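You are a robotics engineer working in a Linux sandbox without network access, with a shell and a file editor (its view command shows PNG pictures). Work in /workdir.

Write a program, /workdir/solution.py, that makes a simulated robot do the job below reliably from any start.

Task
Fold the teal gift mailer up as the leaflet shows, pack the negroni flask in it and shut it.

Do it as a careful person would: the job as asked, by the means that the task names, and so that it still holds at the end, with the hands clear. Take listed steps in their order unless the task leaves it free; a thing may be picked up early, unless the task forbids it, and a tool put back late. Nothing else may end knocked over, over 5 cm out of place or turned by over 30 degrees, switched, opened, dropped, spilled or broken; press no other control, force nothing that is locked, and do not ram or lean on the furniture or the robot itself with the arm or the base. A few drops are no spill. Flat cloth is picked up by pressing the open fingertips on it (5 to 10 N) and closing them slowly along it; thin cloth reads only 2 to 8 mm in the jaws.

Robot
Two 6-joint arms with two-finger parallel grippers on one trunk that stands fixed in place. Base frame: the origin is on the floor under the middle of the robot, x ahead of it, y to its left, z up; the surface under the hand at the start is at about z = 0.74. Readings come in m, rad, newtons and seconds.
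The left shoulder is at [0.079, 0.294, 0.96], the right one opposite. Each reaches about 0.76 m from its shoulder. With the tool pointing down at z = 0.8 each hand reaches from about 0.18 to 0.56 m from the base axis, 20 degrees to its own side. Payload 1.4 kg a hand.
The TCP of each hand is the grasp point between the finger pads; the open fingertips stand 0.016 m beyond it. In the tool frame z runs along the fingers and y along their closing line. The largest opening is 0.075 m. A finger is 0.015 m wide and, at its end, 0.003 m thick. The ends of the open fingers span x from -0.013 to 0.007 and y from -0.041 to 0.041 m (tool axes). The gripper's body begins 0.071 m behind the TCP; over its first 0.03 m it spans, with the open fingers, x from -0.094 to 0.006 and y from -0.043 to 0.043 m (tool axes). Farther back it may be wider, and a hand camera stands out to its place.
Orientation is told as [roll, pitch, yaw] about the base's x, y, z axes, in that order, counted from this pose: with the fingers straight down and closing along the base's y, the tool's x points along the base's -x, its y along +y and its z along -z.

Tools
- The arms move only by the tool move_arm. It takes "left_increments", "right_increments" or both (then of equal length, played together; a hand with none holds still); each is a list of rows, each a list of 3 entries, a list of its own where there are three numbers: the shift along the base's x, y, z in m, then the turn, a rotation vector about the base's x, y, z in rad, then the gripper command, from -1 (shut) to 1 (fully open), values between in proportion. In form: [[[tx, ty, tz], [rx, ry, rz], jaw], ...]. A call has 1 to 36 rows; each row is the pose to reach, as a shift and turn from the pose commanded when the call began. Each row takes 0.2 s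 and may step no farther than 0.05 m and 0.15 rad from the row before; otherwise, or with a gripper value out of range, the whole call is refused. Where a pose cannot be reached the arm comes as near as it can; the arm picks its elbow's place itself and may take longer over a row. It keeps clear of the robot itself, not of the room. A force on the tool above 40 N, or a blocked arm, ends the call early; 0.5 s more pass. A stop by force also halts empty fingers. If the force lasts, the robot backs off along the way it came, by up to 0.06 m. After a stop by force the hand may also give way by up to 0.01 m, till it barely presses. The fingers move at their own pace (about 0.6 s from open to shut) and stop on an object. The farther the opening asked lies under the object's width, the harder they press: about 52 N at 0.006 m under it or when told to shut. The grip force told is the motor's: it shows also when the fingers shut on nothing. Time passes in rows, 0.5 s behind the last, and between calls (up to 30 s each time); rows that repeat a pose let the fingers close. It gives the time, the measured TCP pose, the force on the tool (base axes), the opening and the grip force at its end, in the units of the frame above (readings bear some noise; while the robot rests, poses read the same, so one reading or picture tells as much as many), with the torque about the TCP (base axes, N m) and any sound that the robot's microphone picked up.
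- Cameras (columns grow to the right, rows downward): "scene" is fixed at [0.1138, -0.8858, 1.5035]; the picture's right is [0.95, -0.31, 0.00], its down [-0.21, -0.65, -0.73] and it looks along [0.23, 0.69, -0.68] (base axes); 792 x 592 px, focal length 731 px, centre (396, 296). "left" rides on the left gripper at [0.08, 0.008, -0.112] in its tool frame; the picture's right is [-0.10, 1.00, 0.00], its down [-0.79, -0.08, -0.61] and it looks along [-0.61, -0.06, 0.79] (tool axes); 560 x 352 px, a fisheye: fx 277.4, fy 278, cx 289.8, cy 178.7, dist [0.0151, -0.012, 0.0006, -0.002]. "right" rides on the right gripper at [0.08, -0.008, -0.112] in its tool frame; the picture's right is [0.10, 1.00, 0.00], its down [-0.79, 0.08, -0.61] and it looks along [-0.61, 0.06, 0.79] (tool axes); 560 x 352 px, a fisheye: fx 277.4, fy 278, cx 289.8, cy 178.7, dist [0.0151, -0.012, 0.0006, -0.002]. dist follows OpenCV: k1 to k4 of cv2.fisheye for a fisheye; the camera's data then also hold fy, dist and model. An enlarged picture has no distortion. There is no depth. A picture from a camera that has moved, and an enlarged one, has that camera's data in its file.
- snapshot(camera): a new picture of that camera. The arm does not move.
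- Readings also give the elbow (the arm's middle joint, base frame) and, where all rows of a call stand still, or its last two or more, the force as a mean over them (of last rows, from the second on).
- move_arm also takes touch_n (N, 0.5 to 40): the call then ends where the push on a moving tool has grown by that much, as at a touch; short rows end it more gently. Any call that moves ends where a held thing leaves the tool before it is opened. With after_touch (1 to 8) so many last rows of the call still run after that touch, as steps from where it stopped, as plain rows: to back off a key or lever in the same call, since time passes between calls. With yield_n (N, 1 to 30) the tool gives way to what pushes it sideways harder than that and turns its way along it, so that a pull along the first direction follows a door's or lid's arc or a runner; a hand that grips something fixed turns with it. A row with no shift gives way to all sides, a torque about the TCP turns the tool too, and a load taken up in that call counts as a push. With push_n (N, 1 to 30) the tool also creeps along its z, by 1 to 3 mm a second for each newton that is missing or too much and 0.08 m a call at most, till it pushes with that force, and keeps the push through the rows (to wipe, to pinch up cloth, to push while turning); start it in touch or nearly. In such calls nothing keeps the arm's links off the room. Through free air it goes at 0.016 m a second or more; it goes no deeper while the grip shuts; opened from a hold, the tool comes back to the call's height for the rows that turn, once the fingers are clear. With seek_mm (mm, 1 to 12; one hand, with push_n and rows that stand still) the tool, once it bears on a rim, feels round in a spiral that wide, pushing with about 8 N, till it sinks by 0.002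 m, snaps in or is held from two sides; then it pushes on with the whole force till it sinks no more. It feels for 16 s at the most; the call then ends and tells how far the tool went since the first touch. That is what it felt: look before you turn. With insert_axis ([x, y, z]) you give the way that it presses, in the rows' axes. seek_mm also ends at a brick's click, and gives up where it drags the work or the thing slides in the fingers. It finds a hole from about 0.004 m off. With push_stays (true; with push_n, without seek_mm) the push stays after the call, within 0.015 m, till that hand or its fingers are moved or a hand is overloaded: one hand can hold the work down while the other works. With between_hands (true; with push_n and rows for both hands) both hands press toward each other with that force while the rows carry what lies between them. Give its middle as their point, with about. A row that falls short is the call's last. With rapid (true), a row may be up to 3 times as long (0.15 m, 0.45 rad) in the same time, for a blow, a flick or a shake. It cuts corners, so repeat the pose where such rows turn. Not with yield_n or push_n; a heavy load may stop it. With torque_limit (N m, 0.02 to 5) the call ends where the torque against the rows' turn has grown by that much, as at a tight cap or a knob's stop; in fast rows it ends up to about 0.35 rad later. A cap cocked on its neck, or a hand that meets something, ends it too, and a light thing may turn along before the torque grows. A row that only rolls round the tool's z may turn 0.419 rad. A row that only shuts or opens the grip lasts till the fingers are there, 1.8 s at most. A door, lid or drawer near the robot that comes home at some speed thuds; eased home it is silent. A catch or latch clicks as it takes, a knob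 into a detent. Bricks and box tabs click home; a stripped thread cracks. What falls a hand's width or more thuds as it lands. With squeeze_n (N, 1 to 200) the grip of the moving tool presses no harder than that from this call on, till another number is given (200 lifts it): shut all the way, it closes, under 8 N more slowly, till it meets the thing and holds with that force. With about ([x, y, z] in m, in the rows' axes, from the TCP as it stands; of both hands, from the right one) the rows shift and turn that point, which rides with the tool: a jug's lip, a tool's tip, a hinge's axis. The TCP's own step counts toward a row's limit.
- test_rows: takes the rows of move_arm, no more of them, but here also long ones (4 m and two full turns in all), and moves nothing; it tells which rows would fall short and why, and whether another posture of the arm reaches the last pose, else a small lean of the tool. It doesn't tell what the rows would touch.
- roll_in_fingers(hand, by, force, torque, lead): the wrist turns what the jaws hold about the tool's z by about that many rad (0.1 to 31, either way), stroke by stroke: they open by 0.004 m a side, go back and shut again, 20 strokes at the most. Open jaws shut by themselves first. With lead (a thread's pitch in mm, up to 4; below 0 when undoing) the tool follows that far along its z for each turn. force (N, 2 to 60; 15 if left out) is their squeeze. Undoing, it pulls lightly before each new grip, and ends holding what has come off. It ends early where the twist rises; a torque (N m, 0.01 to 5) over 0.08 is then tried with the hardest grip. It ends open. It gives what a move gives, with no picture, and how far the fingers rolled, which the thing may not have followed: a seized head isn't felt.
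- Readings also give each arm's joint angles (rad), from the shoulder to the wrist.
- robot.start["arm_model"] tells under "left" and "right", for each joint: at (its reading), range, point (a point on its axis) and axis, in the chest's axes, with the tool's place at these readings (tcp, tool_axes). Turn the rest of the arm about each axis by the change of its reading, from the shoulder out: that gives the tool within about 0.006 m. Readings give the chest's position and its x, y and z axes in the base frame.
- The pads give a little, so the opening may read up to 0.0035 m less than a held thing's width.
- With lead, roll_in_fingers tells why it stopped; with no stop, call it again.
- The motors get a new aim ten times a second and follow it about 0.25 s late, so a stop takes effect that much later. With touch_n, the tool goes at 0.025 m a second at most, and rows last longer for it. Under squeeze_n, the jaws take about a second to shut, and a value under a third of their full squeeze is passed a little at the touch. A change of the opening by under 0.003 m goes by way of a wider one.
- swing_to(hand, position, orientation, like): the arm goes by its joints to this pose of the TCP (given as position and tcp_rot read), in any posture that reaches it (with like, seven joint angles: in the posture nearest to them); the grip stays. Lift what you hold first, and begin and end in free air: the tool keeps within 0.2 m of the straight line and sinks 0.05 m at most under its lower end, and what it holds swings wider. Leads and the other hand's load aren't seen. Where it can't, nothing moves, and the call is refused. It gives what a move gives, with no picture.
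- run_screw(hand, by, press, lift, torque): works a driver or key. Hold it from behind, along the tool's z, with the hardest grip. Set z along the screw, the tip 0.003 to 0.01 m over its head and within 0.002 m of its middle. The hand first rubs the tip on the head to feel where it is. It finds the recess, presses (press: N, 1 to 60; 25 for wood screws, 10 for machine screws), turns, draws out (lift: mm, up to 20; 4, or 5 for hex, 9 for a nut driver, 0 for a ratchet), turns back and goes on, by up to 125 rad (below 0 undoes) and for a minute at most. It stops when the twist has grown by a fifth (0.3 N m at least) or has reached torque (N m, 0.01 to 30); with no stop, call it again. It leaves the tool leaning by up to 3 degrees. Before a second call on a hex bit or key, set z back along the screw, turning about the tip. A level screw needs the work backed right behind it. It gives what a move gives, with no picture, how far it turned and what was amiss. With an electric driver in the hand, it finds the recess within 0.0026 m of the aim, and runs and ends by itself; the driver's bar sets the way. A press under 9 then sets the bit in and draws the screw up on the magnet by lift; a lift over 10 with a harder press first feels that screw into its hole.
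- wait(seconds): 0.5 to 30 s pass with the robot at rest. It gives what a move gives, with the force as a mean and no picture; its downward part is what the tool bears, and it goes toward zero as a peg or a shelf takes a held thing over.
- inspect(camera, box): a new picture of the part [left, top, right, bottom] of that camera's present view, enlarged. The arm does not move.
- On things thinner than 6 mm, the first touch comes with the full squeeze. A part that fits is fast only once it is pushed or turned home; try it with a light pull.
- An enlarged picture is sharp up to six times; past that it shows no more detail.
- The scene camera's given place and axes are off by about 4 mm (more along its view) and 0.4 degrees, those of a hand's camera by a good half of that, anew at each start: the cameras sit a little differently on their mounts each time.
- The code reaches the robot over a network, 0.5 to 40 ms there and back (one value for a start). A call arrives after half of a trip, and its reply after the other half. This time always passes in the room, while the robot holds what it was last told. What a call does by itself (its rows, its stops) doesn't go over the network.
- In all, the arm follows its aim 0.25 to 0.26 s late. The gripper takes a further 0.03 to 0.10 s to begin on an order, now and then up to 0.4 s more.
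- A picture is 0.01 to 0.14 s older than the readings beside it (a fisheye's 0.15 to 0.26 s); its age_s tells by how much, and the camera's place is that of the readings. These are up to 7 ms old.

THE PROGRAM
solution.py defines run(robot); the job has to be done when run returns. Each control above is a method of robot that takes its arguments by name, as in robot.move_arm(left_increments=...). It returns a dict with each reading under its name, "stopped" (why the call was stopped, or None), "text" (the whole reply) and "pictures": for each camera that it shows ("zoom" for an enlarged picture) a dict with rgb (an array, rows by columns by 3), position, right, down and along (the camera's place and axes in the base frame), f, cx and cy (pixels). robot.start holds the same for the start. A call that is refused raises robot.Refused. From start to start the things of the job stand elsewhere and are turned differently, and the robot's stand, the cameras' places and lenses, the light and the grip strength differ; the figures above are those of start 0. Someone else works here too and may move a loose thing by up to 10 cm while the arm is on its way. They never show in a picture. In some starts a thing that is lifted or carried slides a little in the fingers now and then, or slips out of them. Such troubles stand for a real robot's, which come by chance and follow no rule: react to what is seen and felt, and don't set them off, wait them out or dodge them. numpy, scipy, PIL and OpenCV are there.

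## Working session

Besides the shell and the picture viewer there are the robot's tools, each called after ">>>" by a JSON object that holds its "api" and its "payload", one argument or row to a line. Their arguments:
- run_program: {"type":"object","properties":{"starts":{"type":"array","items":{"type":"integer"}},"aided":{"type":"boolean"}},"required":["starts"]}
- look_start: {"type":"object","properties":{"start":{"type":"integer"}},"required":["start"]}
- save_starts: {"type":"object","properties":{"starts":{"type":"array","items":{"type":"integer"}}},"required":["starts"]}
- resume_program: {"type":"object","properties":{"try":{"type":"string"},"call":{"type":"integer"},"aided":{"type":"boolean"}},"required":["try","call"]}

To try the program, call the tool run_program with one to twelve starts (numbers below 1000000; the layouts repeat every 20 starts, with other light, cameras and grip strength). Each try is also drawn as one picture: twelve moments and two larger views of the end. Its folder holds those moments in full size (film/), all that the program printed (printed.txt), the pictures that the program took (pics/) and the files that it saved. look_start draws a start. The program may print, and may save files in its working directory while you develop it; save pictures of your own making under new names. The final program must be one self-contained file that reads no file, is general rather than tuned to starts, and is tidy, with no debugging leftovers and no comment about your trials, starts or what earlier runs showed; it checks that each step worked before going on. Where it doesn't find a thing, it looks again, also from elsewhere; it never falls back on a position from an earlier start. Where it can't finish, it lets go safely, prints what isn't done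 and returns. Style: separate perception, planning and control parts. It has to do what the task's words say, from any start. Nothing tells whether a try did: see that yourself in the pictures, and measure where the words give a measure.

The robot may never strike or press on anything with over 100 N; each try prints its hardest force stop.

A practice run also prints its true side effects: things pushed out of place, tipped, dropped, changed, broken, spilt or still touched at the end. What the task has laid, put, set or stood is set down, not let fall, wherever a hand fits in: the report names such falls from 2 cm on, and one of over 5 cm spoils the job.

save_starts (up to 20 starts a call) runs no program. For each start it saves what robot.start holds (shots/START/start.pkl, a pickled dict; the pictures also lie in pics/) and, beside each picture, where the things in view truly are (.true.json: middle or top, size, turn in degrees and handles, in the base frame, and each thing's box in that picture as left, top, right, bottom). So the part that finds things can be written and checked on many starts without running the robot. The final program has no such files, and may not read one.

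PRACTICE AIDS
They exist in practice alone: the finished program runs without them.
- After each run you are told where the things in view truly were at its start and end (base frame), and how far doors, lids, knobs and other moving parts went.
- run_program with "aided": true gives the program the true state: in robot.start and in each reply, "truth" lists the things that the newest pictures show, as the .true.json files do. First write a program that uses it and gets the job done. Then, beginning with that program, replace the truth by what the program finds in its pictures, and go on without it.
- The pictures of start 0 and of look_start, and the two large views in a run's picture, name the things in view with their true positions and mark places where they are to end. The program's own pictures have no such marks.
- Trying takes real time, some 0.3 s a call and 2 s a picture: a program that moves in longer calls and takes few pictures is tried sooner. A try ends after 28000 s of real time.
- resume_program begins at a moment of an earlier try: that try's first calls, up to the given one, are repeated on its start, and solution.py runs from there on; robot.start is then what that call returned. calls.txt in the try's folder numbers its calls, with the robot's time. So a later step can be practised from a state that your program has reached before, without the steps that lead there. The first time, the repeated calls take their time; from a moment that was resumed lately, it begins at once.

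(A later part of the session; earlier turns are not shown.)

>>> {"api": "run_program", "payload": {
  "starts": [0,2,3,10,7,19],
  "aided": true
}}

```text
start 0: the program ran to its end; ended at 102 s after 104 calls; force stops 0; side effects: none; picture: runs/076_start0/film.png
truly, at the start (base frame, m): teal gift mailer middle [0.29, -0.026, 0.741], turned -94.0 degrees; negroni flask middle [0.45, 0.341, 0.753], turned 97.0 degrees; teal gift mailer inside top [0.294, -0.026, 0.743], turned -94.0 degrees; teal gift mailer left inner wall middle [0.303, 0.156, 0.741], turned to 0.0 degrees (shut 90.0, open 0.0); teal gift mailer left wall top middle [0.301, 0.126, 0.741], turned to 0.0 degrees (shut 90.0, open 0.0); teal gift mailer left outer wall middle [0.299, 0.095, 0.741], turned to -0.0 degrees (shut 90.0, open 0.0); teal gift mailer left back ear middle [0.378, 0.082, 0.741], turned to 0.0 degrees (shut 90.0, open 0.0); teal gift mailer right outer wall middle [0.282, -0.146, 0.741], turned to -0.0 degrees (shut 90.0, open 0.0); teal gift mailer right front ear middle [0.203, -0.133, 0.741], turned to -0.0 degrees (shut 90.0, open 0.0); teal gift mailer front wall middle [0.209, -0.02, 0.741], turned to 0.0 degrees (shut 90.0, open 0.0); teal gift mailer left front ear middle [0.218, 0.093, 0.741], turned to -0.0 degrees (shut 90.0, open 0.0); teal gift mailer right wall top middle [0.28, -0.177, 0.741], turned to 0.0 degrees (shut 90.0, open 0.0); teal gift mailer left lid wing middle [0.459, 0.065, 0.741], turned to 0.0 degrees (shut 90.0, open 0.0); teal gift mailer right back ear middle [0.363, -0.144, 0.741], turned to 0.0 degrees (shut 90.0, open 0.0); teal gift mailer back wall middle [0.372, -0.031, 0.741], turned to -0.0 degrees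 (shut 90.0, open 0.0); teal gift mailer right inner wall middle [0.278, -0.207, 0.741], turned to 0.0 degrees (shut 90.0, open 0.0)
truly, at the end (base frame, m): teal gift mailer middle [0.393, 0.044, 0.741], turned -92.0 degrees; negroni flask middle [0.289, 0.441, 0.753], turned 90.0 degrees; teal gift mailer inside top [0.397, 0.044, 0.743], turned -92.0 degrees; teal gift mailer left outer wall middle [0.397, 0.165, 0.742], turned to 0.2 degrees (shut 90.0, open 0.0); teal gift mailer right outer wall middle [0.39, -0.077, 0.742], turned to 0.0 degrees (shut 90.0, open 0.0); teal gift mailer right front ear middle [0.31, -0.067, 0.742], turned to 0.2 degrees (shut 90.0, open 0.0); teal gift mailer left front ear middle [0.317, 0.16, 0.742], turned to 0.0 degrees (shut 90.0, open 0.0); teal gift mailer right wall top middle [0.389, -0.108, 0.742], turned to -0.0 degrees (shut 90.0, open 0.0); teal gift mailer left wall top middle [0.398, 0.196, 0.742], turned to -0.1 degrees (shut 90.0, open 0.0); teal gift mailer front wall middle [0.312, 0.047, 0.742], turned to 0.3 degrees (shut 90.0, open 0.0); teal gift mailer left back ear middle [0.477, 0.155, 0.742], turned to 0.1 degrees (shut 90.0, open 0.0); teal gift mailer right inner wall middle [0.388, -0.138, 0.742], turned to 0.0 degrees (shut 90.0, open 0.0); teal gift mailer right back ear middle [0.47, -0.072, 0.742], turned to 0.1 degrees (shut 90.0, open 0.0); teal gift mailer left inner wall middle [0.399, 0.226, 0.742], turned to -0.1 degrees (shut 90.0, open 0.0); teal gift mailer back wall middle [0.475, 0.042, 0.741], turned to -0.0 degrees (shut 90.0, open 0.0); teal gift mailer left lid wing middle [0.559, 0.141, 0.742], turned to 0.4 degrees (shut 90.0, open 0.0)
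truly, parts that move: teal gift mailer left inner wall turns from 90 (shut) to 0 (open) degrees: 0 at the start, -0.1 to 0 on the way, -0.1 at the end; teal gift mailer left wall top turns from 90 (shut) to 0 (open) degrees: 0 at the start, -0.1 to 0 on the way, -0.1 at the end; teal gift mailer left outer wall turns from 90 (shut) to 0 (open) degrees: -0 at the start, -0 to 0.3 on the way, 0.2 at the end; teal gift mailer left back ear turns from 90 (shut) to 0 (open) degrees: 0 at the start, 0 to 0.1 on the way, 0.1 at the end; teal gift mailer right outer wall turns from 90 (shut) to 0 (open) degrees: -0 at the start, -0 to 0.2 on the way, 0 at the end; teal gift mailer right front ear turns from 90 (shut) to 0 (open) degrees: -0 at the start, -0 to 0.2 on the way, 0.2 at the end; teal gift mailer front wall turns from 90 (shut) to 0 (open) degrees: 0 at the start, 0 to 0.4 on the way, 0.3 at the end; teal gift mailer left front ear turns from 90 (shut) to 0 (open) degrees: -0 at the start, -0 to -0 on the way, 0 at the end

start 2: the program ran to its end; ended at 318 s after 207 calls; force stops 1, the hardest at 40 N; side effects: none; picture: runs/076_start2/film.png
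truly, at the start (base frame, m): teal gift mailer middle [0.309, -0.126, 0.741], turned -106.0 degrees; negroni flask middle [0.425, 0.216, 0.753], turned -114.0 degrees; teal gift mailer inside top [0.313, -0.127, 0.743], turned -106.0 degrees; teal gift mailer right back ear middle [0.356, -0.257, 0.741], turned to 0.0 degrees (shut 90.0, open 0.0); teal gift mailer left inner wall middle [0.358, 0.049, 0.741], turned to 0.0 degrees (shut 90.0, open 0.0); teal gift mailer right lid wing middle [0.438, -0.268, 0.741], turned to 0.0 degrees (shut 90.0, open 0.0); teal gift mailer left wall top middle [0.35, 0.02, 0.741], turned to 0.0 degrees (shut 90.0, open 0.0); teal gift mailer back wall middle [0.388, -0.148, 0.741], turned to -0.0 degrees (shut 90.0, open 0.0); teal gift mailer left front ear middle [0.262, 0.005, 0.741], turned to -0.0 degrees (shut 90.0, open 0.0); teal gift mailer left outer wall middle [0.341, -0.01, 0.741], turned to -0.0 degrees (shut 90.0, open 0.0); teal gift mailer right outer wall middle [0.276, -0.243, 0.741], turned to -0.0 degrees (shut 90.0, open 0.0); teal gift mailer lid middle [0.464, -0.17, 0.741], turned to -0.0 degrees (shut 90.0, open 0.0); teal gift mailer right wall top middle [0.268, -0.273, 0.741], turned to 0.0 degrees (shut 90.0, open 0.0); teal gift mailer right inner wall middle [0.26, -0.302, 0.741], turned to 0.0 degrees (shut 90.0, open 0.0); teal gift mailer left back ear middle [0.417, -0.038, 0.741], turned to 0.0 degrees (shut 90.0, open 0.0); teal gift mailer tuck flap middle [0.538, -0.19, 0.741], turned to -0.0 degrees (shut 90.0, open 0.0)
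truly, at the end (base frame, m): teal gift mailer middle [0.416, 0.049, 0.742], turned -90.0 degrees; negroni flask middle [0.304, 0.436, 0.753], turned -90.0 degrees; teal gift mailer inside top [0.42, 0.049, 0.743], turned -90.0 degrees; teal gift mailer left front ear middle [0.355, 0.162, 0.767], turned to -2.8 degrees (shut 90.0, open 0.0); teal gift mailer right front ear middle [0.354, -0.065, 0.767], turned to -1.7 degrees (shut 90.0, open 0.0); teal gift mailer right wall top middle [0.415, -0.103, 0.742], turned to 0.7 degrees (shut 90.0, open 0.0); teal gift mailer right outer wall middle [0.416, -0.072, 0.742], turned to 0.0 degrees (shut 90.0, open 0.0); teal gift mailer left wall top middle [0.417, 0.201, 0.742], turned to 0.7 degrees (shut 90.0, open 0.0); teal gift mailer front wall middle [0.355, 0.049, 0.768], turned to 75.3 degrees (shut 90.0, open 0.0); teal gift mailer left outer wall middle [0.417, 0.17, 0.742], turned to -0.1 degrees (shut 90.0, open 0.0); teal gift mailer right inner wall middle [0.415, -0.133, 0.742], turned to 0.8 degrees (shut 90.0, open 0.0); teal gift mailer left inner wall middle [0.417, 0.231, 0.742], turned to 0.8 degrees (shut 90.0, open 0.0); teal gift mailer right back ear middle [0.496, -0.065, 0.742], turned to 1.1 degrees (shut 90.0, open 0.0); teal gift mailer left back ear middle [0.497, 0.162, 0.742], turned to 0.9 degrees (shut 90.0, open 0.0); teal gift mailer back wall middle [0.498, 0.048, 0.742], turned to -0.0 degrees (shut 90.0, open 0.0); teal gift mailer right lid wing middle [0.578, -0.054, 0.742], turned to 1.2 degrees (shut 90.0, open 0.0)
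truly, parts that move: teal gift mailer right back ear turns from 90 (shut) to 0 (open) degrees: 0 at the start, 0 to 1.3 on the way, 1.1 at the end; teal gift mailer left inner wall turns from 90 (shut) to 0 (open) degrees: 0 at the start, -1.5 to 1.3 on the way, 0.8 at the end; teal gift mailer right lid wing turns from 90 (shut) to 0 (open) degrees: 0 at the start, 0 to 1.3 on the way, 1.2 at the end; teal gift mailer left wall top turns from 90 (shut) to 0 (open) degrees: 0 at the start, -1.6 to 1.5 on the way, 0.7 at the end; teal gift mailer back wall turns from 90 (shut) to 0 (open) degrees: -0 at the start, -0.1 to 0.2 on the way, -0 at the end; teal gift mailer left front ear turns from 90 (shut) to 0 (open) degrees: -0 at the start, -3.2 to 49.2 on the way, -2.8 at the end; teal gift mailer left outer wall turns from 90 (shut) to 0 (open) degrees: -0 at the start, -3.3 to 0.7 on the way, -0.1 at the end; teal gift mailer right outer wall turns from 90 (shut) to 0 (open) degrees: -0 at the start, -0.1 to 2.3 on the way, 0 at the end

start 3: the program ran to its end; ended at 130 s after 127 calls; force stops 0; side effects: none; picture: runs/076_start3/film.png
truly, at the start (base frame, m): teal gift mailer middle [0.431, -0.011, 0.741], turned -53.0 degrees; negroni flask middle [0.429, 0.241, 0.753], turned -36.0 degrees; teal gift mailer inside top [0.434, -0.008, 0.743], turned -53.0 degrees; teal gift mailer front wall middle [0.366, -0.06, 0.741], turned to 0.0 degrees (shut 90.0, open 0.0); teal gift mailer left front ear middle [0.299, 0.032, 0.741], turned to -0.0 degrees (shut 90.0, open 0.0); teal gift mailer right front ear middle [0.435, -0.15, 0.741], turned to -0.0 degrees (shut 90.0, open 0.0); teal gift mailer left inner wall middle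 [0.322, 0.135, 0.741], turned to 0.0 degrees (shut 90.0, open 0.0); teal gift mailer left outer wall middle [0.359, 0.086, 0.741], turned to -0.0 degrees (shut 90.0, open 0.0); teal gift mailer left wall top middle [0.34, 0.11, 0.741], turned to 0.0 degrees (shut 90.0, open 0.0); teal gift mailer right outer wall middle [0.504, -0.108, 0.741], turned to -0.0 degrees (shut 90.0, open 0.0); teal gift mailer right wall top middle [0.523, -0.132, 0.741], turned to 0.0 degrees (shut 90.0, open 0.0); teal gift mailer back wall middle [0.497, 0.038, 0.741], turned to -0.0 degrees (shut 90.0, open 0.0); teal gift mailer left back ear middle [0.427, 0.128, 0.741], turned to 0.0 degrees (shut 90.0, open 0.0); teal gift mailer right inner wall middle [0.541, -0.156, 0.741], turned to 0.0 degrees (shut 90.0, open 0.0); teal gift mailer right back ear middle [0.564, -0.053, 0.741], turned to 0.0 degrees (shut 90.0, open 0.0); teal gift mailer left lid wing middle [0.5, 0.168, 0.741], turned to 0.0 degrees (shut 90.0, open 0.0)
truly, at the end (base frame, m): teal gift mailer middle [0.399, 0.045, 0.742], turned -77.0 degrees; negroni flask middle [0.353, 0.425, 0.753], turned -89.0 degrees; teal gift mailer inside top [0.403, 0.046, 0.743], turned -77.0 degrees; teal gift mailer left outer wall middle [0.372, 0.163, 0.742], turned to 0.4 degrees (shut 90.0, open 0.0); teal gift mailer right outer wall middle [0.426, -0.073, 0.742], turned to 0.4 degrees (shut 90.0, open 0.0); teal gift mailer right front ear middle [0.347, -0.083, 0.742], turned to 0.5 degrees (shut 90.0, open 0.0); teal gift mailer left wall top middle [0.365, 0.193, 0.742], turned to -0.1 degrees (shut 90.0, open 0.0); teal gift mailer left front ear middle [0.295, 0.138, 0.742], turned to 0.1 degrees (shut 90.0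, open 0.0); teal gift mailer right wall top middle [0.433, -0.103, 0.742], turned to -0.0 degrees (shut 90.0, open 0.0); teal gift mailer front wall middle [0.32, 0.027, 0.742], turned to 0.5 degrees (shut 90.0, open 0.0); teal gift mailer left back ear middle [0.452, 0.174, 0.742], turned to 0.1 degrees (shut 90.0, open 0.0); teal gift mailer left inner wall middle [0.358, 0.223, 0.742], turned to -0.0 degrees (shut 90.0, open 0.0); teal gift mailer right inner wall middle [0.44, -0.132, 0.742], turned to -0.0 degrees (shut 90.0, open 0.0); teal gift mailer back wall middle [0.479, 0.064, 0.742], turned to -0.0 degrees (shut 90.0, open 0.0); teal gift mailer right back ear middle [0.503, -0.047, 0.742], turned to 0.4 degrees (shut 90.0, open 0.0); teal gift mailer left lid wing middle [0.534, 0.181, 0.742], turned to 0.3 degrees (shut 90.0, open 0.0)
truly, parts that move: teal gift mailer front wall turns from 90 (shut) to 0 (open) degrees: 0 at the start, 0 to 0.5 on the way, 0.5 at the end; teal gift mailer left front ear turns from 90 (shut) to 0 (open) degrees: -0 at the start, -0 to 0.1 on the way, 0.1 at the end; teal gift mailer right front ear turns from 90 (shut) to 0 (open) degrees: -0 at the start, -0 to 0.5 on the way, 0.5 at the end; teal gift mailer left inner wall turns from 90 (shut) to 0 (open) degrees: 0 at the start, 0 to 0 on the way, -0 at the end; teal gift mailer left outer wall turns from 90 (shut) to 0 (open) degrees: -0 at the start, -0 to 0.7 on the way, 0.4 at the end; teal gift mailer left wall top turns from 90 (shut) to 0 (open) degrees: 0 at the start, -0.1 to 0 on the way, -0.1 at the end; teal gift mailer right outer wall turns from 90 (shut) to 0 (open) degrees: -0 at the start, -0 to 0.6 on the way, 0.4 at the end; teal gift mailer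 right wall top turns from 90 (shut) to 0 (open) degrees: 0 at the start, 0 to 0 on the way, -0 at the end

start 10: the program ran to its end; ended at 309 s after 198 calls; force stops 1, the hardest at 42 N; side effects: none; picture: runs/076_start10/film.png
truly, at the start (base frame, m): teal gift mailer middle [0.29, -0.128, 0.741], turned -106.0 degrees; negroni flask middle [0.362, 0.191, 0.753], turned -131.0 degrees; teal gift mailer inside top [0.294, -0.129, 0.743], turned -106.0 degrees; teal gift mailer left front ear middle [0.244, 0.003, 0.741], turned to -0.0 degrees (shut 90.0, open 0.0); teal gift mailer left inner wall middle [0.339, 0.048, 0.741], turned to 0.0 degrees (shut 90.0, open 0.0); teal gift mailer left wall top middle [0.331, 0.018, 0.741], turned to 0.0 degrees (shut 90.0, open 0.0); teal gift mailer left outer wall middle [0.323, -0.011, 0.741], turned to -0.0 degrees (shut 90.0, open 0.0); teal gift mailer right back ear middle [0.337, -0.259, 0.741], turned to 0.0 degrees (shut 90.0, open 0.0); teal gift mailer left back ear middle [0.398, -0.04, 0.741], turned to 0.0 degrees (shut 90.0, open 0.0); teal gift mailer right outer wall middle [0.257, -0.244, 0.741], turned to -0.0 degrees (shut 90.0, open 0.0); teal gift mailer right wall top middle [0.249, -0.274, 0.741], turned to 0.0 degrees (shut 90.0, open 0.0); teal gift mailer front wall middle [0.212, -0.106, 0.741], turned to 0.0 degrees (shut 90.0, open 0.0); teal gift mailer right inner wall middle [0.241, -0.303, 0.741], turned to 0.0 degrees (shut 90.0, open 0.0); teal gift mailer back wall middle [0.369, -0.15, 0.741], turned to -0.0 degrees (shut 90.0, open 0.0); teal gift mailer right lid wing middle [0.419, -0.27, 0.741], turned to 0.0 degrees (shut 90.0, open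 0.0); teal gift mailer right front ear middle [0.182, -0.215, 0.741], turned to -0.0 degrees (shut 90.0, open 0.0)
truly, at the end (base frame, m): teal gift mailer middle [0.423, 0.047, 0.741], turned -91.0 degrees; negroni flask middle [0.551, 0.382, 0.753], turned -60.0 degrees; teal gift mailer inside top [0.427, 0.047, 0.743], turned -91.0 degrees; teal gift mailer right front ear middle [0.357, -0.065, 0.766], turned to -10.8 degrees (shut 90.0, open 0.0); teal gift mailer left front ear middle [0.364, 0.162, 0.767], turned to -3.5 degrees (shut 90.0, open 0.0); teal gift mailer right outer wall middle [0.421, -0.074, 0.742], turned to 0.0 degrees (shut 90.0, open 0.0); teal gift mailer right wall top middle [0.421, -0.105, 0.742], turned to 0.6 degrees (shut 90.0, open 0.0); teal gift mailer front wall middle [0.363, 0.048, 0.768], turned to 77.0 degrees (shut 90.0, open 0.0); teal gift mailer right inner wall middle [0.42, -0.135, 0.742], turned to 0.7 degrees (shut 90.0, open 0.0); teal gift mailer left wall top middle [0.426, 0.199, 0.742], turned to 0.7 degrees (shut 90.0, open 0.0); teal gift mailer left outer wall middle [0.425, 0.168, 0.742], turned to 0.0 degrees (shut 90.0, open 0.0); teal gift mailer left inner wall middle [0.426, 0.229, 0.742], turned to 0.5 degrees (shut 90.0, open 0.0); teal gift mailer right back ear middle [0.501, -0.068, 0.742], turned to 1.1 degrees (shut 90.0, open 0.0); teal gift mailer left back ear middle [0.505, 0.159, 0.742], turned to 1.1 degrees (shut 90.0, open 0.0); teal gift mailer back wall middle [0.505, 0.046, 0.742], turned to 0.0 degrees (shut 90.0, open 0.0); teal gift mailer right lid wing middle [0.584, -0.057, 0.742], turned to 1.1 degrees (shut 90.0, open 0.0)
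truly, parts that move: teal gift mailer left front ear turns from 90 (shut) to 0 (open) degrees: -0 at the start, -28.3 to 49.8 on the way, -3.5 at the end; teal gift mailer left inner wall turns from 90 (shut) to 0 (open) degrees: 0 at the start, -1.5 to 0.6 on the way, 0.5 at the end; teal gift mailer left wall top turns from 90 (shut) to 0 (open) degrees: 0 at the start, -1.6 to 1.7 on the way, 0.7 at the end; teal gift mailer left outer wall turns from 90 (shut) to 0 (open) degrees: -0 at the start, -1.8 to 0.8 on the way, 0 at the end; teal gift mailer right back ear turns from 90 (shut) to 0 (open) degrees: 0 at the start, 0 to 1.3 on the way, 1.1 at the end; teal gift mailer left back ear turns from 90 (shut) to 0 (open) degrees: 0 at the start, 0 to 1.2 on the way, 1.1 at the end; teal gift mailer right outer wall turns from 90 (shut) to 0 (open) degrees: -0 at the start, -0 to 2.7 on the way, 0 at the end; teal gift mailer right wall top turns from 90 (shut) to 0 (open) degrees: 0 at the start, 0 to 1.5 on the way, 0.6 at the end

start 7: the program ran to its end; ended at 63 s after 54 calls; force stops 0; side effects: none; picture: runs/076_start7/film.png
truly, at the start (base frame, m): teal gift mailer middle [0.293, 0.015, 0.741], turned -43.0 degrees; negroni flask middle [0.306, 0.305, 0.753], turned -49.0 degrees; teal gift mailer inside top [0.296, 0.018, 0.743], turned -43.0 degrees; teal gift mailer front wall middle [0.238, -0.045, 0.741], turned to 0.0 degrees (shut 90.0, open 0.0); teal gift mailer left lid wing middle [0.328, 0.203, 0.741], turned to 0.0 degrees (shut 90.0, open 0.0); teal gift mailer right front ear middle [0.322, -0.121, 0.741], turned to -0.0 degrees (shut 90.0, open 0.0); teal gift mailer right outer wall middle [0.382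, -0.067, 0.741], turned to -0.0 degrees (shut 90.0, open 0.0); teal gift mailer back wall middle [0.349, 0.075, 0.741], turned to -0.0 degrees (shut 90.0, open 0.0); teal gift mailer left back ear middle [0.264, 0.151, 0.741], turned to 0.0 degrees (shut 90.0, open 0.0); teal gift mailer left front ear middle [0.155, 0.033, 0.741], turned to -0.0 degrees (shut 90.0, open 0.0); teal gift mailer right wall top middle [0.405, -0.088, 0.741], turned to 0.0 degrees (shut 90.0, open 0.0); teal gift mailer left outer wall middle [0.204, 0.097, 0.741], turned to -0.0 degrees (shut 90.0, open 0.0); teal gift mailer right back ear middle [0.431, -0.003, 0.741], turned to 0.0 degrees (shut 90.0, open 0.0); teal gift mailer right inner wall middle [0.427, -0.109, 0.741], turned to 0.0 degrees (shut 90.0, open 0.0); teal gift mailer left wall top middle [0.181, 0.118, 0.741], turned to -0.0 degrees (shut 90.0, open 0.0); teal gift mailer lid middle [0.403, 0.133, 0.741], turned to -0.0 degrees (shut 90.0, open 0.0)
truly, at the end (base frame, m): teal gift mailer middle [0.293, 0.015, 0.741], turned -43.0 degrees; negroni flask middle [0.324, 0.433, 0.753], turned -90.0 degrees; teal gift mailer inside top [0.296, 0.018, 0.743], turned -43.0 degrees; teal gift mailer right front ear middle [0.322, -0.121, 0.741], turned to -0.0 degrees (shut 90.0, open 0.0); teal gift mailer right wall top middle [0.405, -0.088, 0.741], turned to 0.0 degrees (shut 90.0, open 0.0); teal gift mailer right inner wall middle [0.427, -0.109, 0.741], turned to 0.0 degrees (shut 90.0, open 0.0); teal gift mailer right outer wall middle [0.382, -0.067, 0.741], turned to -0.0 degrees (shut 90.0, open 0.0); teal gift mailer left lid wing middle [0.328, 0.203, 0.741], turned to 0.0 degrees (shut 90.0, open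 0.0); teal gift mailer front wall middle [0.238, -0.045, 0.741], turned to 0.0 degrees (shut 90.0, open 0.0); teal gift mailer right back ear middle [0.431, -0.003, 0.741], turned to 0.0 degrees (shut 90.0, open 0.0); teal gift mailer left back ear middle [0.264, 0.151, 0.741], turned to 0.0 degrees (shut 90.0, open 0.0); teal gift mailer tuck flap middle [0.454, 0.19, 0.741], turned to -0.0 degrees (shut 90.0, open 0.0); teal gift mailer back wall middle [0.349, 0.075, 0.741], turned to -0.0 degrees (shut 90.0, open 0.0); teal gift mailer left inner wall middle [0.159, 0.138, 0.741], turned to 0.0 degrees (shut 90.0, open 0.0); teal gift mailer lid middle [0.403, 0.133, 0.741], turned to -0.0 degrees (shut 90.0, open 0.0); teal gift mailer left front ear middle [0.155, 0.033, 0.741], turned to -0.0 degrees (shut 90.0, open 0.0)
truly, parts that move: teal gift mailer front wall turns from 90 (shut) to 0 (open) degrees: 0 at the start, 0 to 0 on the way, 0 at the end; teal gift mailer left lid wing turns from 90 (shut) to 0 (open) degrees: 0 at the start, 0 to 0 on the way, 0 at the end; teal gift mailer right front ear turns from 90 (shut) to 0 (open) degrees: -0 at the start, -0 to -0 on the way, -0 at the end; teal gift mailer right outer wall turns from 90 (shut) to 0 (open) degrees: -0 at the start, -0 to -0 on the way, -0 at the end; teal gift mailer back wall turns from 90 (shut) to 0 (open) degrees: -0 at the start, -0 to -0 on the way, -0 at the end; teal gift mailer left back ear turns from 90 (shut) to 0 (open) degrees: 0 at the start, 0 to 0 on the way, 0 at the end; teal gift mailer left front ear turns from 90 (shut) to 0 (open) degrees: -0 at the start, -0 to -0 on the way, -0 at the end; teal gift mailer right wall top turns from 90 (shut) to 0 (open) degrees: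 0 at the start, 0 to 0 on the way, 0 at the end

start 19: the program ran to its end; ended at 359 s after 334 calls; force stops 0; side effects: none; picture: runs/076_start19/film.png
truly, at the start (base frame, m): teal gift mailer middle [0.297, -0.099, 0.741], turned -123.0 degrees; negroni flask middle [0.605, 0.027, 0.753], turned 45.0 degrees; teal gift mailer inside top [0.301, -0.102, 0.743], turned -123.0 degrees; teal gift mailer right back ear middle [0.304, -0.238, 0.741], turned to 0.0 degrees (shut 90.0, open 0.0); teal gift mailer back wall middle [0.366, -0.144, 0.741], turned to -0.0 degrees (shut 90.0, open 0.0); teal gift mailer right lid wing middle [0.379, -0.273, 0.741], turned to 0.0 degrees (shut 90.0, open 0.0); teal gift mailer lid middle [0.433, -0.187, 0.741], turned to -0.0 degrees (shut 90.0, open 0.0); teal gift mailer right outer wall middle [0.232, -0.201, 0.741], turned to -0.0 degrees (shut 90.0, open 0.0); teal gift mailer right wall top middle [0.215, -0.227, 0.741], turned to 0.0 degrees (shut 90.0, open 0.0); teal gift mailer right inner wall middle [0.199, -0.253, 0.741], turned to 0.0 degrees (shut 90.0, open 0.0); teal gift mailer tuck flap middle [0.497, -0.228, 0.741], turned to -0.0 degrees (shut 90.0, open 0.0); teal gift mailer left back ear middle [0.426, -0.047, 0.741], turned to 0.0 degrees (shut 90.0, open 0.0); teal gift mailer left lid wing middle [0.489, -0.101, 0.741], turned to 0.0 degrees (shut 90.0, open 0.0); teal gift mailer right front ear middle [0.169, -0.152, 0.741], turned to -0.0 degrees (shut 90.0, open 0.0); teal gift mailer front wall middle [0.229, -0.056, 0.741], turned to 0.0 degrees (shut 90.0, open 0.0); door lever middle [0.502, 0.589, 1.021], turned to -0.0 degrees (shut 0.0, open 40.0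)
truly, at the end (base frame, m): teal gift mailer middle [0.297, -0.099, 0.741], turned -123.0 degrees; negroni flask middle [0.605, 0.027, 0.753], turned 45.0 degrees; teal gift mailer inside top [0.301, -0.102, 0.743], turned -123.0 degrees; teal gift mailer left inner wall middle [0.396, 0.054, 0.741], turned to 0.0 degrees (shut 90.0, open 0.0); teal gift mailer left wall top middle [0.379, 0.028, 0.741], turned to 0.0 degrees (shut 90.0, open 0.0); teal gift mailer left back ear middle [0.426, -0.047, 0.741], turned to 0.0 degrees (shut 90.0, open 0.0); teal gift mailer left outer wall middle [0.363, 0.002, 0.741], turned to -0.0 degrees (shut 90.0, open 0.0); teal gift mailer left lid wing middle [0.489, -0.101, 0.741], turned to 0.0 degrees (shut 90.0, open 0.0); teal gift mailer right back ear middle [0.304, -0.238, 0.741], turned to 0.0 degrees (shut 90.0, open 0.0); teal gift mailer right outer wall middle [0.232, -0.201, 0.741], turned to -0.0 degrees (shut 90.0, open 0.0); teal gift mailer right wall top middle [0.215, -0.227, 0.741], turned to 0.0 degrees (shut 90.0, open 0.0); teal gift mailer back wall middle [0.366, -0.144, 0.741], turned to -0.0 degrees (shut 90.0, open 0.0); teal gift mailer left front ear middle [0.291, 0.039, 0.741], turned to -0.0 degrees (shut 90.0, open 0.0); teal gift mailer right inner wall middle [0.199, -0.253, 0.741], turned to 0.0 degrees (shut 90.0, open 0.0); teal gift mailer right lid wing middle [0.379, -0.273, 0.741], turned to 0.0 degrees (shut 90.0, open 0.0); teal gift mailer right front ear middle [0.169, -0.152, 0.741], turned to -0.0 degrees (shut 90.0, open 0.0)
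truly, parts that move: teal gift mailer right back ear turns from 90 (shut) to 0 (open) degrees: 0 at the start, 0 to 0 on the way, 0 at the end; teal gift mailer back wall turns from 90 (shut) to 0 (open) degrees: -0 at the start, -0 to -0 on the way, -0 at the end; teal gift mailer right lid wing turns from 90 (shut) to 0 (open) degrees: 0 at the start, 0 to 0 on the way, 0 at the end; teal gift mailer lid turns from 90 (shut) to 0 (open) degrees: -0 at the start, -0 to -0 on the way, -0 at the end; teal gift mailer right outer wall turns from 90 (shut) to 0 (open) degrees: -0 at the start, -0 to -0 on the way, -0 at the end; teal gift mailer right wall top turns from 90 (shut) to 0 (open) degrees: 0 at the start, 0 to 0 on the way, 0 at the end; teal gift mailer right inner wall turns from 90 (shut) to 0 (open) degrees: 0 at the start, 0 to 0 on the way, 0 at the end; teal gift mailer tuck flap turns from 90 (shut) to 0 (open) degrees: -0 at the start, -0 to -0 on the way, -0 at the end
```

```bash
cd /workdir; for s in 0 2 3 10 7 19; do echo == $s; grep -E '^(####|## FAIL|  !!)' runs/076_start$s/dev.txt | cut -c1-200; done
```

```text
== 0
#### step 0 find the blank t=0 real=0
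#### step 1 move the flask aside t=9 real=26
#### step 2 pull the blank into reach t=28 real=62
## FAIL 103 bring_blank the blank does not follow the fingers
#### STOPPED 2 pull the blank into reach the blank does not follow the fingers
== 2
#### step 0 find the blank t=0 real=0
#### step 1 move the flask aside t=9 real=26
#### step 2 pull the blank into reach t=29 real=63
#### step 3 measure the arms t=77 real=168
#### step 4 raise the front wall t=102 real=231
#### step 5 crease the front wall t=152 real=320
  !! 135 move_arm ['stopped in row 1 (right hand): the force on the tool passed its limit at 40 N (the readings are from after the stop); the commanded pose is now the measured one']
## FAIL 135 crease_front>push an arm was stopped on its way
## FAIL 206 crease_front the card does not stay folded
#### STOPPED 5 crease the front wall the card does not stay folded
== 3
#### step 0 find the blank t=0 real=0
#### step 1 move the flask aside t=9 real=26
#### step 2 pull the blank into reach t=53 real=114
## FAIL 126 bring_blank the blank does not follow the fingers
#### STOPPED 2 pull the blank into reach the blank does not follow the fingers
== 10
#### step 0 find the blank t=0 real=0
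#### step 1 move the flask aside t=9 real=28
#### step 2 pull the blank into reach t=30 real=70
#### step 3 measure the arms t=67 real=155
#### step 4 raise the front wall t=92 real=216
#### step 5 crease the front wall t=143 real=320
  !! 126 move_arm ['stopped in row 1 (left hand): the force on the tool passed its limit at 42 N (the readings are from after the stop); the commanded pose is now the measured one']
## FAIL 126 crease_front>push an arm was stopped on its way
## FAIL 197 crease_front the card does not stay folded
#### STOPPED 5 crease the front wall the card does not stay folded
== 7
#### step 0 find the blank t=0 real=0
#### step 1 move the flask aside t=9 real=27
## FAIL 16 park_flask>take_flask the fingers missed the flask
  !! 24 move_arm ["left hand out of reach, approached as far as the arm can: row 2 (row 2: the arm would meet the robot's body; short by 0.005 m and 0.017 rad)"]
## FAIL 24 park_flask>take_flask>swing an arm was stopped on its way
  !! 25 move_arm ["left hand out of reach, approached as far as the arm can: row 1 (row 1: the arm would meet the robot's body; short by 0.004 m and 0.017 rad)"]
## FAIL 25 park_flask>retreat an arm was stopped on its way
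  !! 28 move_arm ["left hand out of reach, approached as far as the arm can: row 2 (row 2: the arm would meet the robot's body; short by 0.004 m and 0.0 rad)"]
## FAIL 28 park_flask>take_flask>swing an arm was stopped on its way
  !! 33 move_arm ["left hand out of reach, approached as far as the arm can: row 1 (row 1: the arm would meet the robot's body; short by 0.025 m and 0.017 rad)"]
## FAIL 33 park_flask>take_flask an arm was stopped on its way
  !! 34 move_arm ["left hand out of reach, approached as far as the arm can: row 1 (row 1: the arm would meet the robot's body; short by 0.003 m and 0.017 rad)"]
## FAIL 34 park_flask>retreat an arm was stopped on its way
## FAIL 53 park_flask the flask stays in the way
#### STOPPED 1 move the flask aside the flask stays in the way
== 19
#### step 0 find the blank t=0 real=0
#### step 1 move the flask aside t=10 real=29
## FAIL 67 park_flask>take_flask the flask cannot be gripped
## FAIL 133 park_flask>take_flask the flask cannot be gripped
## FAIL 199 park_flask>take_flask the flask cannot be gripped
## FAIL 265 park_flask>take_flask the flask cannot be gripped
## FAIL 331 park_flask>take_flask the flask cannot be gripped
## FAIL 333 park_flask the flask stays in the way
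#### STOPPED 1 move the flask aside the flask stays in the way
```

```bash
cd /workdir && cat src/60_ctl.py src/20_arm.py
```

```text
# =============================================================================
# Control
# =============================================================================

class Servo:
    """Turns aims into commands for one arm, allowing for its softness and friction."""

    STIFFNESS = np.array([250.0, 300, 250, 28, 23, 6])
    FRICTION = np.array([0.1, 0.3, 0.3, 0.55, 0.55, 0.65]) * DEG

    def __init__(self, model, start):
        self.model, self.side = model, model.side
        self.joints = model.rest
        self.read(start)
        self.command = read_pose(start, self.side)
        self.wanted = self.joints
        self.opening, self.force, self.trim = FULL_OPENING, np.zeros(3), 0.0
        self.sliding = np.zeros(6)
        self.lag = np.c_[self.FRICTION, np.zeros(6)]
        self.lag_doubt = np.array([np.diag([0.25 * DEG, 0.5 * DEG]) ** 2] * 6)

    def read(self, reply):
        name = NAME[self.side]
        rough = np.array(reply[name + "_joint angles"])[REAL_JOINTS]
        fine = self.model.solve(read_pose(reply, self.side), rough, self.model.read_tcp)
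        self.joints = rough if fine is None else fine
        self.read_opening = reply[name + "_opening"]
        self.read_force = np.array(reply[name + "_wrist_force"])

    def tip(self):
        return self.model.tip(self.joints)

    def aim(self):
        return Aim(self.model.tip(self.wanted), self.opening, self.force, self.wanted, self.trim)

    def commands(self, aims):
        """The TCP poses to command for a run of aims."""
        poses, last = [], self.joints
        for aim in aims:
            self.sliding = np.clip(self.sliding + (aim.joints - last) / (0.1 * DEG), -1, 1)
            torque = self.model.jacobian(aim.joints)[:3].T @ aim.force
            joints = aim.joints + aim.trim + torque / self.STIFFNESS + self.lag[:, 0] * self.sliding + self.lag[:, 1]
            self.sent = np.clip(joints, self.model.low + 0.01, self.model.high - 0.01)
            poses.append(self.model.read_tcp(self.sent))
            last = aim.joints
        self.wanted, self.opening, self.force, self.trim = aim.joints, aim.opening, aim.force, aim.trim
        return poses

    def learn(self):
        """Update friction and bias from where a move through free air came to rest."""
        for i in np.flatnonzero(np.abs(self.sliding) == 1):
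            row = np.array([self.sliding[i], 1.0])
            gain = self.lag_doubt[i] @ row / (row @ self.lag_doubt[i] @ row + (0.25 * DEG) ** 2)
            surprise = self.sent[i] - self.joints[i] - row @ self.lag[i]
            self.lag[i] += gain * np.clip(surprise, -DEG, DEG)
            self.lag_doubt[i] += np.diag([0, 0.04 * DEG]) ** 2 - np.outer(gain, row @ self.lag_doubt[i])

    def miss(self):
        return (self.tip() - self.model.tip(self.wanted))[:3, 3]

    def next_trim(self, most):
        """The trim that makes up for the present miss, pressing by `most` newtons at the most."""
        levers = self.model.jacobian(self.joints)[:3]
        give = levers.T / self.STIFFNESS[:, None]
        force = np.linalg.solve(levers @ give, levers @ (self.trim * np.ones(6)))
        force -= 0.8 * np.linalg.solve(levers @ give + 0.0006 * np.eye(3), self.miss())
        return give @ force * min(1, most / (np.linalg.norm(force) + 1e-9))

    def relax(self):
        self.wanted, self.force, self.trim = self.joints, np.zeros(3), 0.0


class Motion:
    """Plays paths of aims on one arm or on both together."""

    ROW_TIME = 0.2
    JAW_STEP = 0.0035
    BLOCKED = 22

    def __init__(self, robot, arms):
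        self.robot = robot
        self.servos = {s: Servo(arms[s], robot.start) for s in SIDES}
        self.reply = robot.start
        self.clicks = 0

    def play(self, rows, carrying=False, **options):
        """Run one aim a row; rows maps a side to its aims, with their joints solved."""
        count = max(len(aims) for aims in rows.values())
        rows = {s: aims + aims[-1:] * (count - len(aims)) for s, aims in rows.items()}
        poses = {s: [self.servos[s].command] + self.servos[s].commands(aims) for s, aims in rows.items()}
        steps, slips = [], 0
        for i in range(count):
            gaps = np.array([gap(poses[s][i + 1], poses[s][i]) for s in rows])
            parts = 1 + int(max(np.linalg.norm(gaps[:, :3], axis=1).max() / 0.049,
                                np.linalg.norm(gaps[:, 3:], axis=1).max() / 0.148))
            steps += [{s: (blend(poses[s][i], poses[s][i + 1], (k + 1) / parts), rows[s][i].opening)
                       for s in rows} for k in range(parts)]
        while steps:
            chunk, call = steps[:36], {}
            for s in rows:
                moves = [(gap(step[s][0], self.servos[s].command), step[s][1]) for step in chunk]
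                call[NAME[s] + "_increments"] = [
                    [move[:3].tolist(), move[3:].tolist(), float(np.clip(2 * opening / FULL_OPENING - 1, -1, 1))]
                    for move, opening in moves]
            self.reply = self.robot.move_arm(**call, **options)
            for s, servo in self.servos.items():
                servo.read(self.reply)
                if s in rows:
                    servo.command = chunk[-1][s][0]
            done, text = len(chunk), self.reply["text"]
            self.clicks += text.count("click")
            if self.reply["stopped"] or "out of reach" in text:
                for s in rows:
                    self.servos[s].command = read_pose(self.reply, s)
                row = re.search(r"stopped in row (\d+).*left the tool", text)
                if carrying or not row:
                    for s in rows:
                        self.servos[s].relax()
                    raise Failed("an arm was stopped on its way")
                done = int(row[1]) - 1
                slips += 1
                if slips > 6:
                    raise Failed("the fingers keep losing their work")
            steps = steps[done:]

    def path(self, ways, speed=0.08, turn_speed=0.6, **options):
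        """Straight lines through aims; ways maps a side to its list of them."""
        last = {s: self.servos[s].aim() for s in ways}
        joints = {s: last[s].joints for s in ways}
        rows = {s: [] for s in ways}
        for leg in range(max(len(aims) for aims in ways.values())):
            goal = {s: aims[min(leg, len(aims) - 1)] for s, aims in ways.items()}
            seconds = max(max(np.linalg.norm(gap(goal[s].tip, last[s].tip)[:3]) / speed,
                              np.linalg.norm(gap(goal[s].tip, last[s].tip)[3:]) / turn_speed,
                              np.linalg.norm(goal[s].force - last[s].force) / 20,
                              abs(goal[s].opening - last[s].opening) / 0.1) for s in ways)
            count = max(1, int(np.ceil(seconds / self.ROW_TIME - 0.2)))
            for s in ways:
                a, b, model = last[s], goal[s], self.servos[s].model
                notches = max(1, int(abs(b.opening - a.opening) / self.JAW_STEP))
                for part in np.arange(1, count + 1) / count:
                    tip = blend(a.tip, b.tip, part)
                    joints[s] = model.solve(tip, joints[s])
                    if model.room(joints[s]) < 0:
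                        raise Failed(f"the {NAME[s]} hand cannot reach its work")
                    opening = a.opening + round(part * notches) / notches * (b.opening - a.opening)
                    rows[s].append(Aim(tip, opening, a.force + part * (b.force - a.force), joints[s],
                                       a.trim + part * (b.trim - a.trim)))
            last = goal
        self.play(rows, **options)

    def follow(self, ways, most=10, speed=0.06, **options):
        """Like path, but aim by aim, making up for what the work pushes the hands off their way."""
        for leg in range(max(len(aims) for aims in ways.values())):
            goals = {s: aims[min(leg, len(aims) - 1)] for s, aims in ways.items()}
            self.path({s: [Aim(aim.tip, aim.opening, aim.force, trim=self.servos[s].next_trim(most))]
                       for s, aim in goals.items()}, speed, **options)
            if any(np.linalg.norm(self.servos[s].read_force + goals[s].force) > self.BLOCKED for s in goals):
                raise Failed("a hand is blocked")

    def feel_down(self, sides, first=0.005, newtons=4, **options):
        """Lower these hands in small steps until each of them bears on something."""
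        free = {s: min(self.servos[s].read_force[2], 4) for s in sides}
        for step in [first] + [0.0025] * 9:
            aims = {s: self.servos[s].aim() for s in free}
            self.path({s: [Aim(shift(0, 0, -step) @ aim.tip, aim.opening, trim=aim.trim)]
                       for s, aim in aims.items()}, 0.03, **options)
            free = {s: force for s, force in free.items()
                    if self.servos[s].read_force[2] < force + newtons and self.servos[s].miss()[2] < 0.007}
            if not free:
                return
        raise Failed("there is nothing under the fingers")

    def bear(self, forces):
        """Bear on the work with these forces, from where the hands are."""
        for s in forces:
            self.servos[s].relax()
        self.path({s: [Aim(self.servos[s].tip(), self.servos[s].opening, force)] for s, force in forces.items()})

    def swing(self, goals):
        """Go through free air by the joints; goals maps a side to its aim."""
        ends, count = {}, 2
        for s, goal in goals.items():
            servo = self.servos[s]
            ends[s] = servo.model.solve(goal.tip)
            if servo.model.room(ends[s]) < 0:
                raise Failed(f"the {NAME[s]} hand cannot reach its work")
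            move = gap(goal.tip, servo.aim().tip)
            count = max(count, 2 + int(max(np.linalg.norm(move[:3]) / 0.04, np.linalg.norm(move[3:]) / 0.13,
                                           np.abs(ends[s] - servo.wanted).max() / 0.14)))
        parts = np.r_[np.arange(1, count) / (count - 0.8), 1]
        self.play({s: [Aim(None, goal.opening, joints=ends[s] * part + self.servos[s].wanted * (1 - part))
                       for part in parts] for s, goal in goals.items()})
        for s in goals:
            self.servos[s].learn()

    def look(self, *sides):
        """New views from these cameras, once the arms have come to rest."""
        time.sleep(0.4)
        return [self.view(s, self.robot.snapshot(camera=NAME.get(s, "scene"))) for s in sides]

    def view(self, side, reply):
        picture = reply["pictures"][NAME.get(side, "scene")]
        if not side:
            return View(picture, 0)
        servo = self.servos[side]
        joints = servo.model.solve(camera_pose(picture) @ inv(servo.model.mount), servo.joints,
                                   servo.model.read_tcp)
        return View(picture, side, servo.joints if joints is None else joints)


# =============================================================================
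# Model of an arm and its hand
# =============================================================================

TIP = shift(0, 0, 0.016)
REAL_JOINTS = [0, 1, 3, 4, 5, 6]


class ArmModel:
    """Kinematics as read from the motors, and as corrected by the cameras.

    The correction holds: joint zeros (6), sag of the joints under gravity (6),
    seat of the arm (6) and seat of the hand's camera (6).
    """

    SPREAD = np.r_[[0.02, 0.03, 0.03, 0.05, 0.05, 0.05], [1e-5, 0.002, 0.003, 0.02, 0.02, 0.02],
                   [0.012] * 3, [0.025] * 3, [0.002] * 3, [0.004] * 3]

    def __init__(self, start, side):
        given = start["arm_model"][NAME[side]]
        chest = pose(np.array(start["chest axes"]).T, start["chest position"])
        self.side = side
        self.rest = np.array(given["at"])[REAL_JOINTS]
        self.low, self.high = np.array(given["range"])[REAL_JOINTS].T
        self.points = apply(chest, given["point"])[REAL_JOINTS]
        axes = np.array(given["axis"])[REAL_JOINTS] @ chest[:3, :3].T
        self.axes = axes / np.linalg.norm(axes, axis=1)[:, None]
        self.tool = pose(rotv(logr(chest[:3, :3] @ np.array(given["tool_axes"]).T)),
                         apply(chest, given["tcp"]))
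        self.mount = inv(read_pose(start, side)) @ camera_pose(start["pictures"][NAME[side]])
        self.correction = np.zeros(len(self.SPREAD))

    def chain(self, joints):
        """Read TCP pose, and each joint's axis and a point on it."""
        turn, offset = np.eye(3), np.zeros(3)
        axes, points = np.empty((6, 3)), np.empty((6, 3))
        for i, angle in enumerate(joints - self.rest):
            axes[i] = turn @ self.axes[i]
            points[i] = turn @ self.points[i] + offset
            turn = turn @ rotv(self.axes[i] * angle)
            offset = points[i] - turn @ self.points[i]
        return pose(turn, offset) @ self.tool, axes, points

    def read_tcp(self, joints):
        return self.chain(joints)[0]

    def jacobian(self, joints):
        tcp, axes, points = self.chain(joints)
        return np.vstack([cross(axes, (tcp @ TIP)[:3, 3] - points).T, axes.T])

    def tip(self, joints, correction=None):
        """Where the end of the shut fingers truly is."""
        fix = self.correction if correction is None else correction
        tcp, axes, points = self.chain(joints)
        load = -10 * cross(axes, apply(tcp, (-0.044, 0, -0.13)) - points)[:, 2]
        seat = shift(*self.points[0])
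        return (seat @ delta(fix[12:18]) @ inv(seat)
                @ self.read_tcp(joints + fix[:6] + fix[6:12] * load) @ TIP)

    def camera(self, joints, correction=None):
        fix = self.correction if correction is None else correction
        return self.tip(joints, fix) @ inv(TIP) @ self.mount @ delta(fix[18:])

    def solve(self, goal, seed=None, forward=None):
        """Joint angles that bring the fingertips to the goal, or None."""
        forward = forward or self.tip
        if seed is None:
            way = goal[:3, 3] - self.points[0]
            swing = -self.side * np.arctan2(way[1], way[0])
            yaw = np.arctan2(-goal[0, 1] - goal[1, 0], goal[1, 1] - goal[0, 0])
            seed = [swing, 0.6, 1.6, 0.9, np.pi / 2, wrap(swing + self.side * yaw)]
        joints = np.array(seed, float)
        for _ in range(30):
            miss = gap(goal, forward(joints))
            if np.abs(miss).max() < 2e-5:
                return joints
            jac = self.jacobian(joints)
            step = jac.T @ np.linalg.solve(jac @ jac.T + 1e-5 * np.eye(6), miss)
            joints += step * min(1, 0.4 / np.abs(step).max())
        return None

    def room(self, joints):
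        """Distance (rad) from the joints' ends and from a stretched elbow."""
        if joints is None:
            return -1.0
        return min((joints - self.low).min(), (self.high - joints).min(), joints[2] - 0.4)


def read_pose(reply, side):
    turn = Rotation.from_euler("xyz", reply[NAME[side] + "_tcp_rot"]).as_matrix()
    return pose(turn @ DOWN, reply[NAME[side] + "_position"])


def camera_pose(picture):
    axes = np.array([picture["right"], picture["down"], picture["along"]]).T
    return pose(rotv(logr(axes)), picture["position"])


class Solid:
    """A convex body, with points spread along its edges."""

    def __init__(self, corners, spacing=0.004):
        self.corners = np.array(corners, float)
        hull = ConvexHull(self.corners)
        self.planes = np.unique(hull.equations.round(6), axis=0)
        points = [self.corners]
        for face, neighbours in enumerate(hull.neighbors):
            for skip, other in enumerate(neighbours):
                if other > face and hull.equations[face, :3] @ hull.equations[other, :3] < 0.999:
                    a, b = self.corners[np.delete(hull.simplices[face], skip)]
                    points.append(np.linspace(a, b, int(np.linalg.norm(b - a) / spacing) + 2)[1:-1])
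        self.points = np.vstack(points)
        self.middle = self.corners.mean(0)
        self.radius = np.linalg.norm(self.corners - self.middle, axis=1).max()

    def distance(self, points):
        return (points @ self.planes[:, :3].T + self.planes[:, 3]).max(1)

    def hides(self, eye, points, margin=0.0):
        """Which of the lines from the eye to the points pass through the body."""
        start = self.planes[:, :3] @ eye + self.planes[:, 3] - margin
        rate = (points - eye) @ self.planes[:, :3].T + 1e-12
        at = -start / rate
        return np.where(rate < 0, at, 0).max(1) < np.where(rate > 0, at, 1).min(1)


def loft(*sections, spacing=0.004):
    """Solid through rectangles (z, x0, x1, y0, y1), given in mm."""
    return Solid([np.array([x, y, z]) * MM for z, x0, x1, y0, y1 in sections
                  for x in (x0, x1) for y in (y0, y1)], spacing)


FINGER_SECTIONS = [(0, -7, 6, 0, 3), (-25, -26, 7, 0, 6.5), (-58, -50, 8, 1.5, 15),
                   (-75, -94, 8, 2.5, 20), (-85, -94, 8, 3, 21)]
FINGER = {s: [loft(*[(z, x0, x1, s * y0, s * y1) for z, x0, x1, y0, y1 in pair])
              for pair in zip(FINGER_SECTIONS, FINGER_SECTIONS[1:])] for s in SIDES}
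HAND_BODY = {
    "rail": loft((-85, -98, 12, -50, 50), (-112, -98, 12, -50, 50), spacing=0.008),
    "motor": loft((-112, -90, -14, -30, 30), (-220, -76, -12, -32, 32), spacing=0.008),
    "camera": loft((-113, 64, 100, -21, 21), (-150, 64, 100, -21, 21), spacing=0.008),
    "bracket": loft((-125, -14, 70, -12, 12), (-150, -14, 70, -12, 12), spacing=0.008)}
FULL_OPENING = 0.075


def hand_solids(tip, opening):
    """The parts of a hand: name -> (solid, frame)."""
    parts = {name: (solid, tip) for name, solid in HAND_BODY.items()}
    for s in SIDES:
        for i, solid in enumerate(FINGER[s]):
            parts["finger", s, i] = (solid, tip @ shift(0, s * opening / 2, 0))
    return parts


def clearances(these, those, within=0.02):
    """Distances of the pairs of parts that are near each other."""
    found = {}
    for name, (a, at_a) in these.items():
        middle, back = apply(at_a, a.middle), inv(at_a)
        for other, (b, at_b) in those.items():
            if np.linalg.norm(middle - apply(at_b, b.middle)) < a.radius + b.radius + within:
                b_in_a = back @ at_b
                distance = min(a.distance(apply(b_in_a, b.points)).min(),
                               b.distance(apply(inv(b_in_a), a.points)).min())
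                if distance < within:
                    found[name, other] = distance
    return found
```

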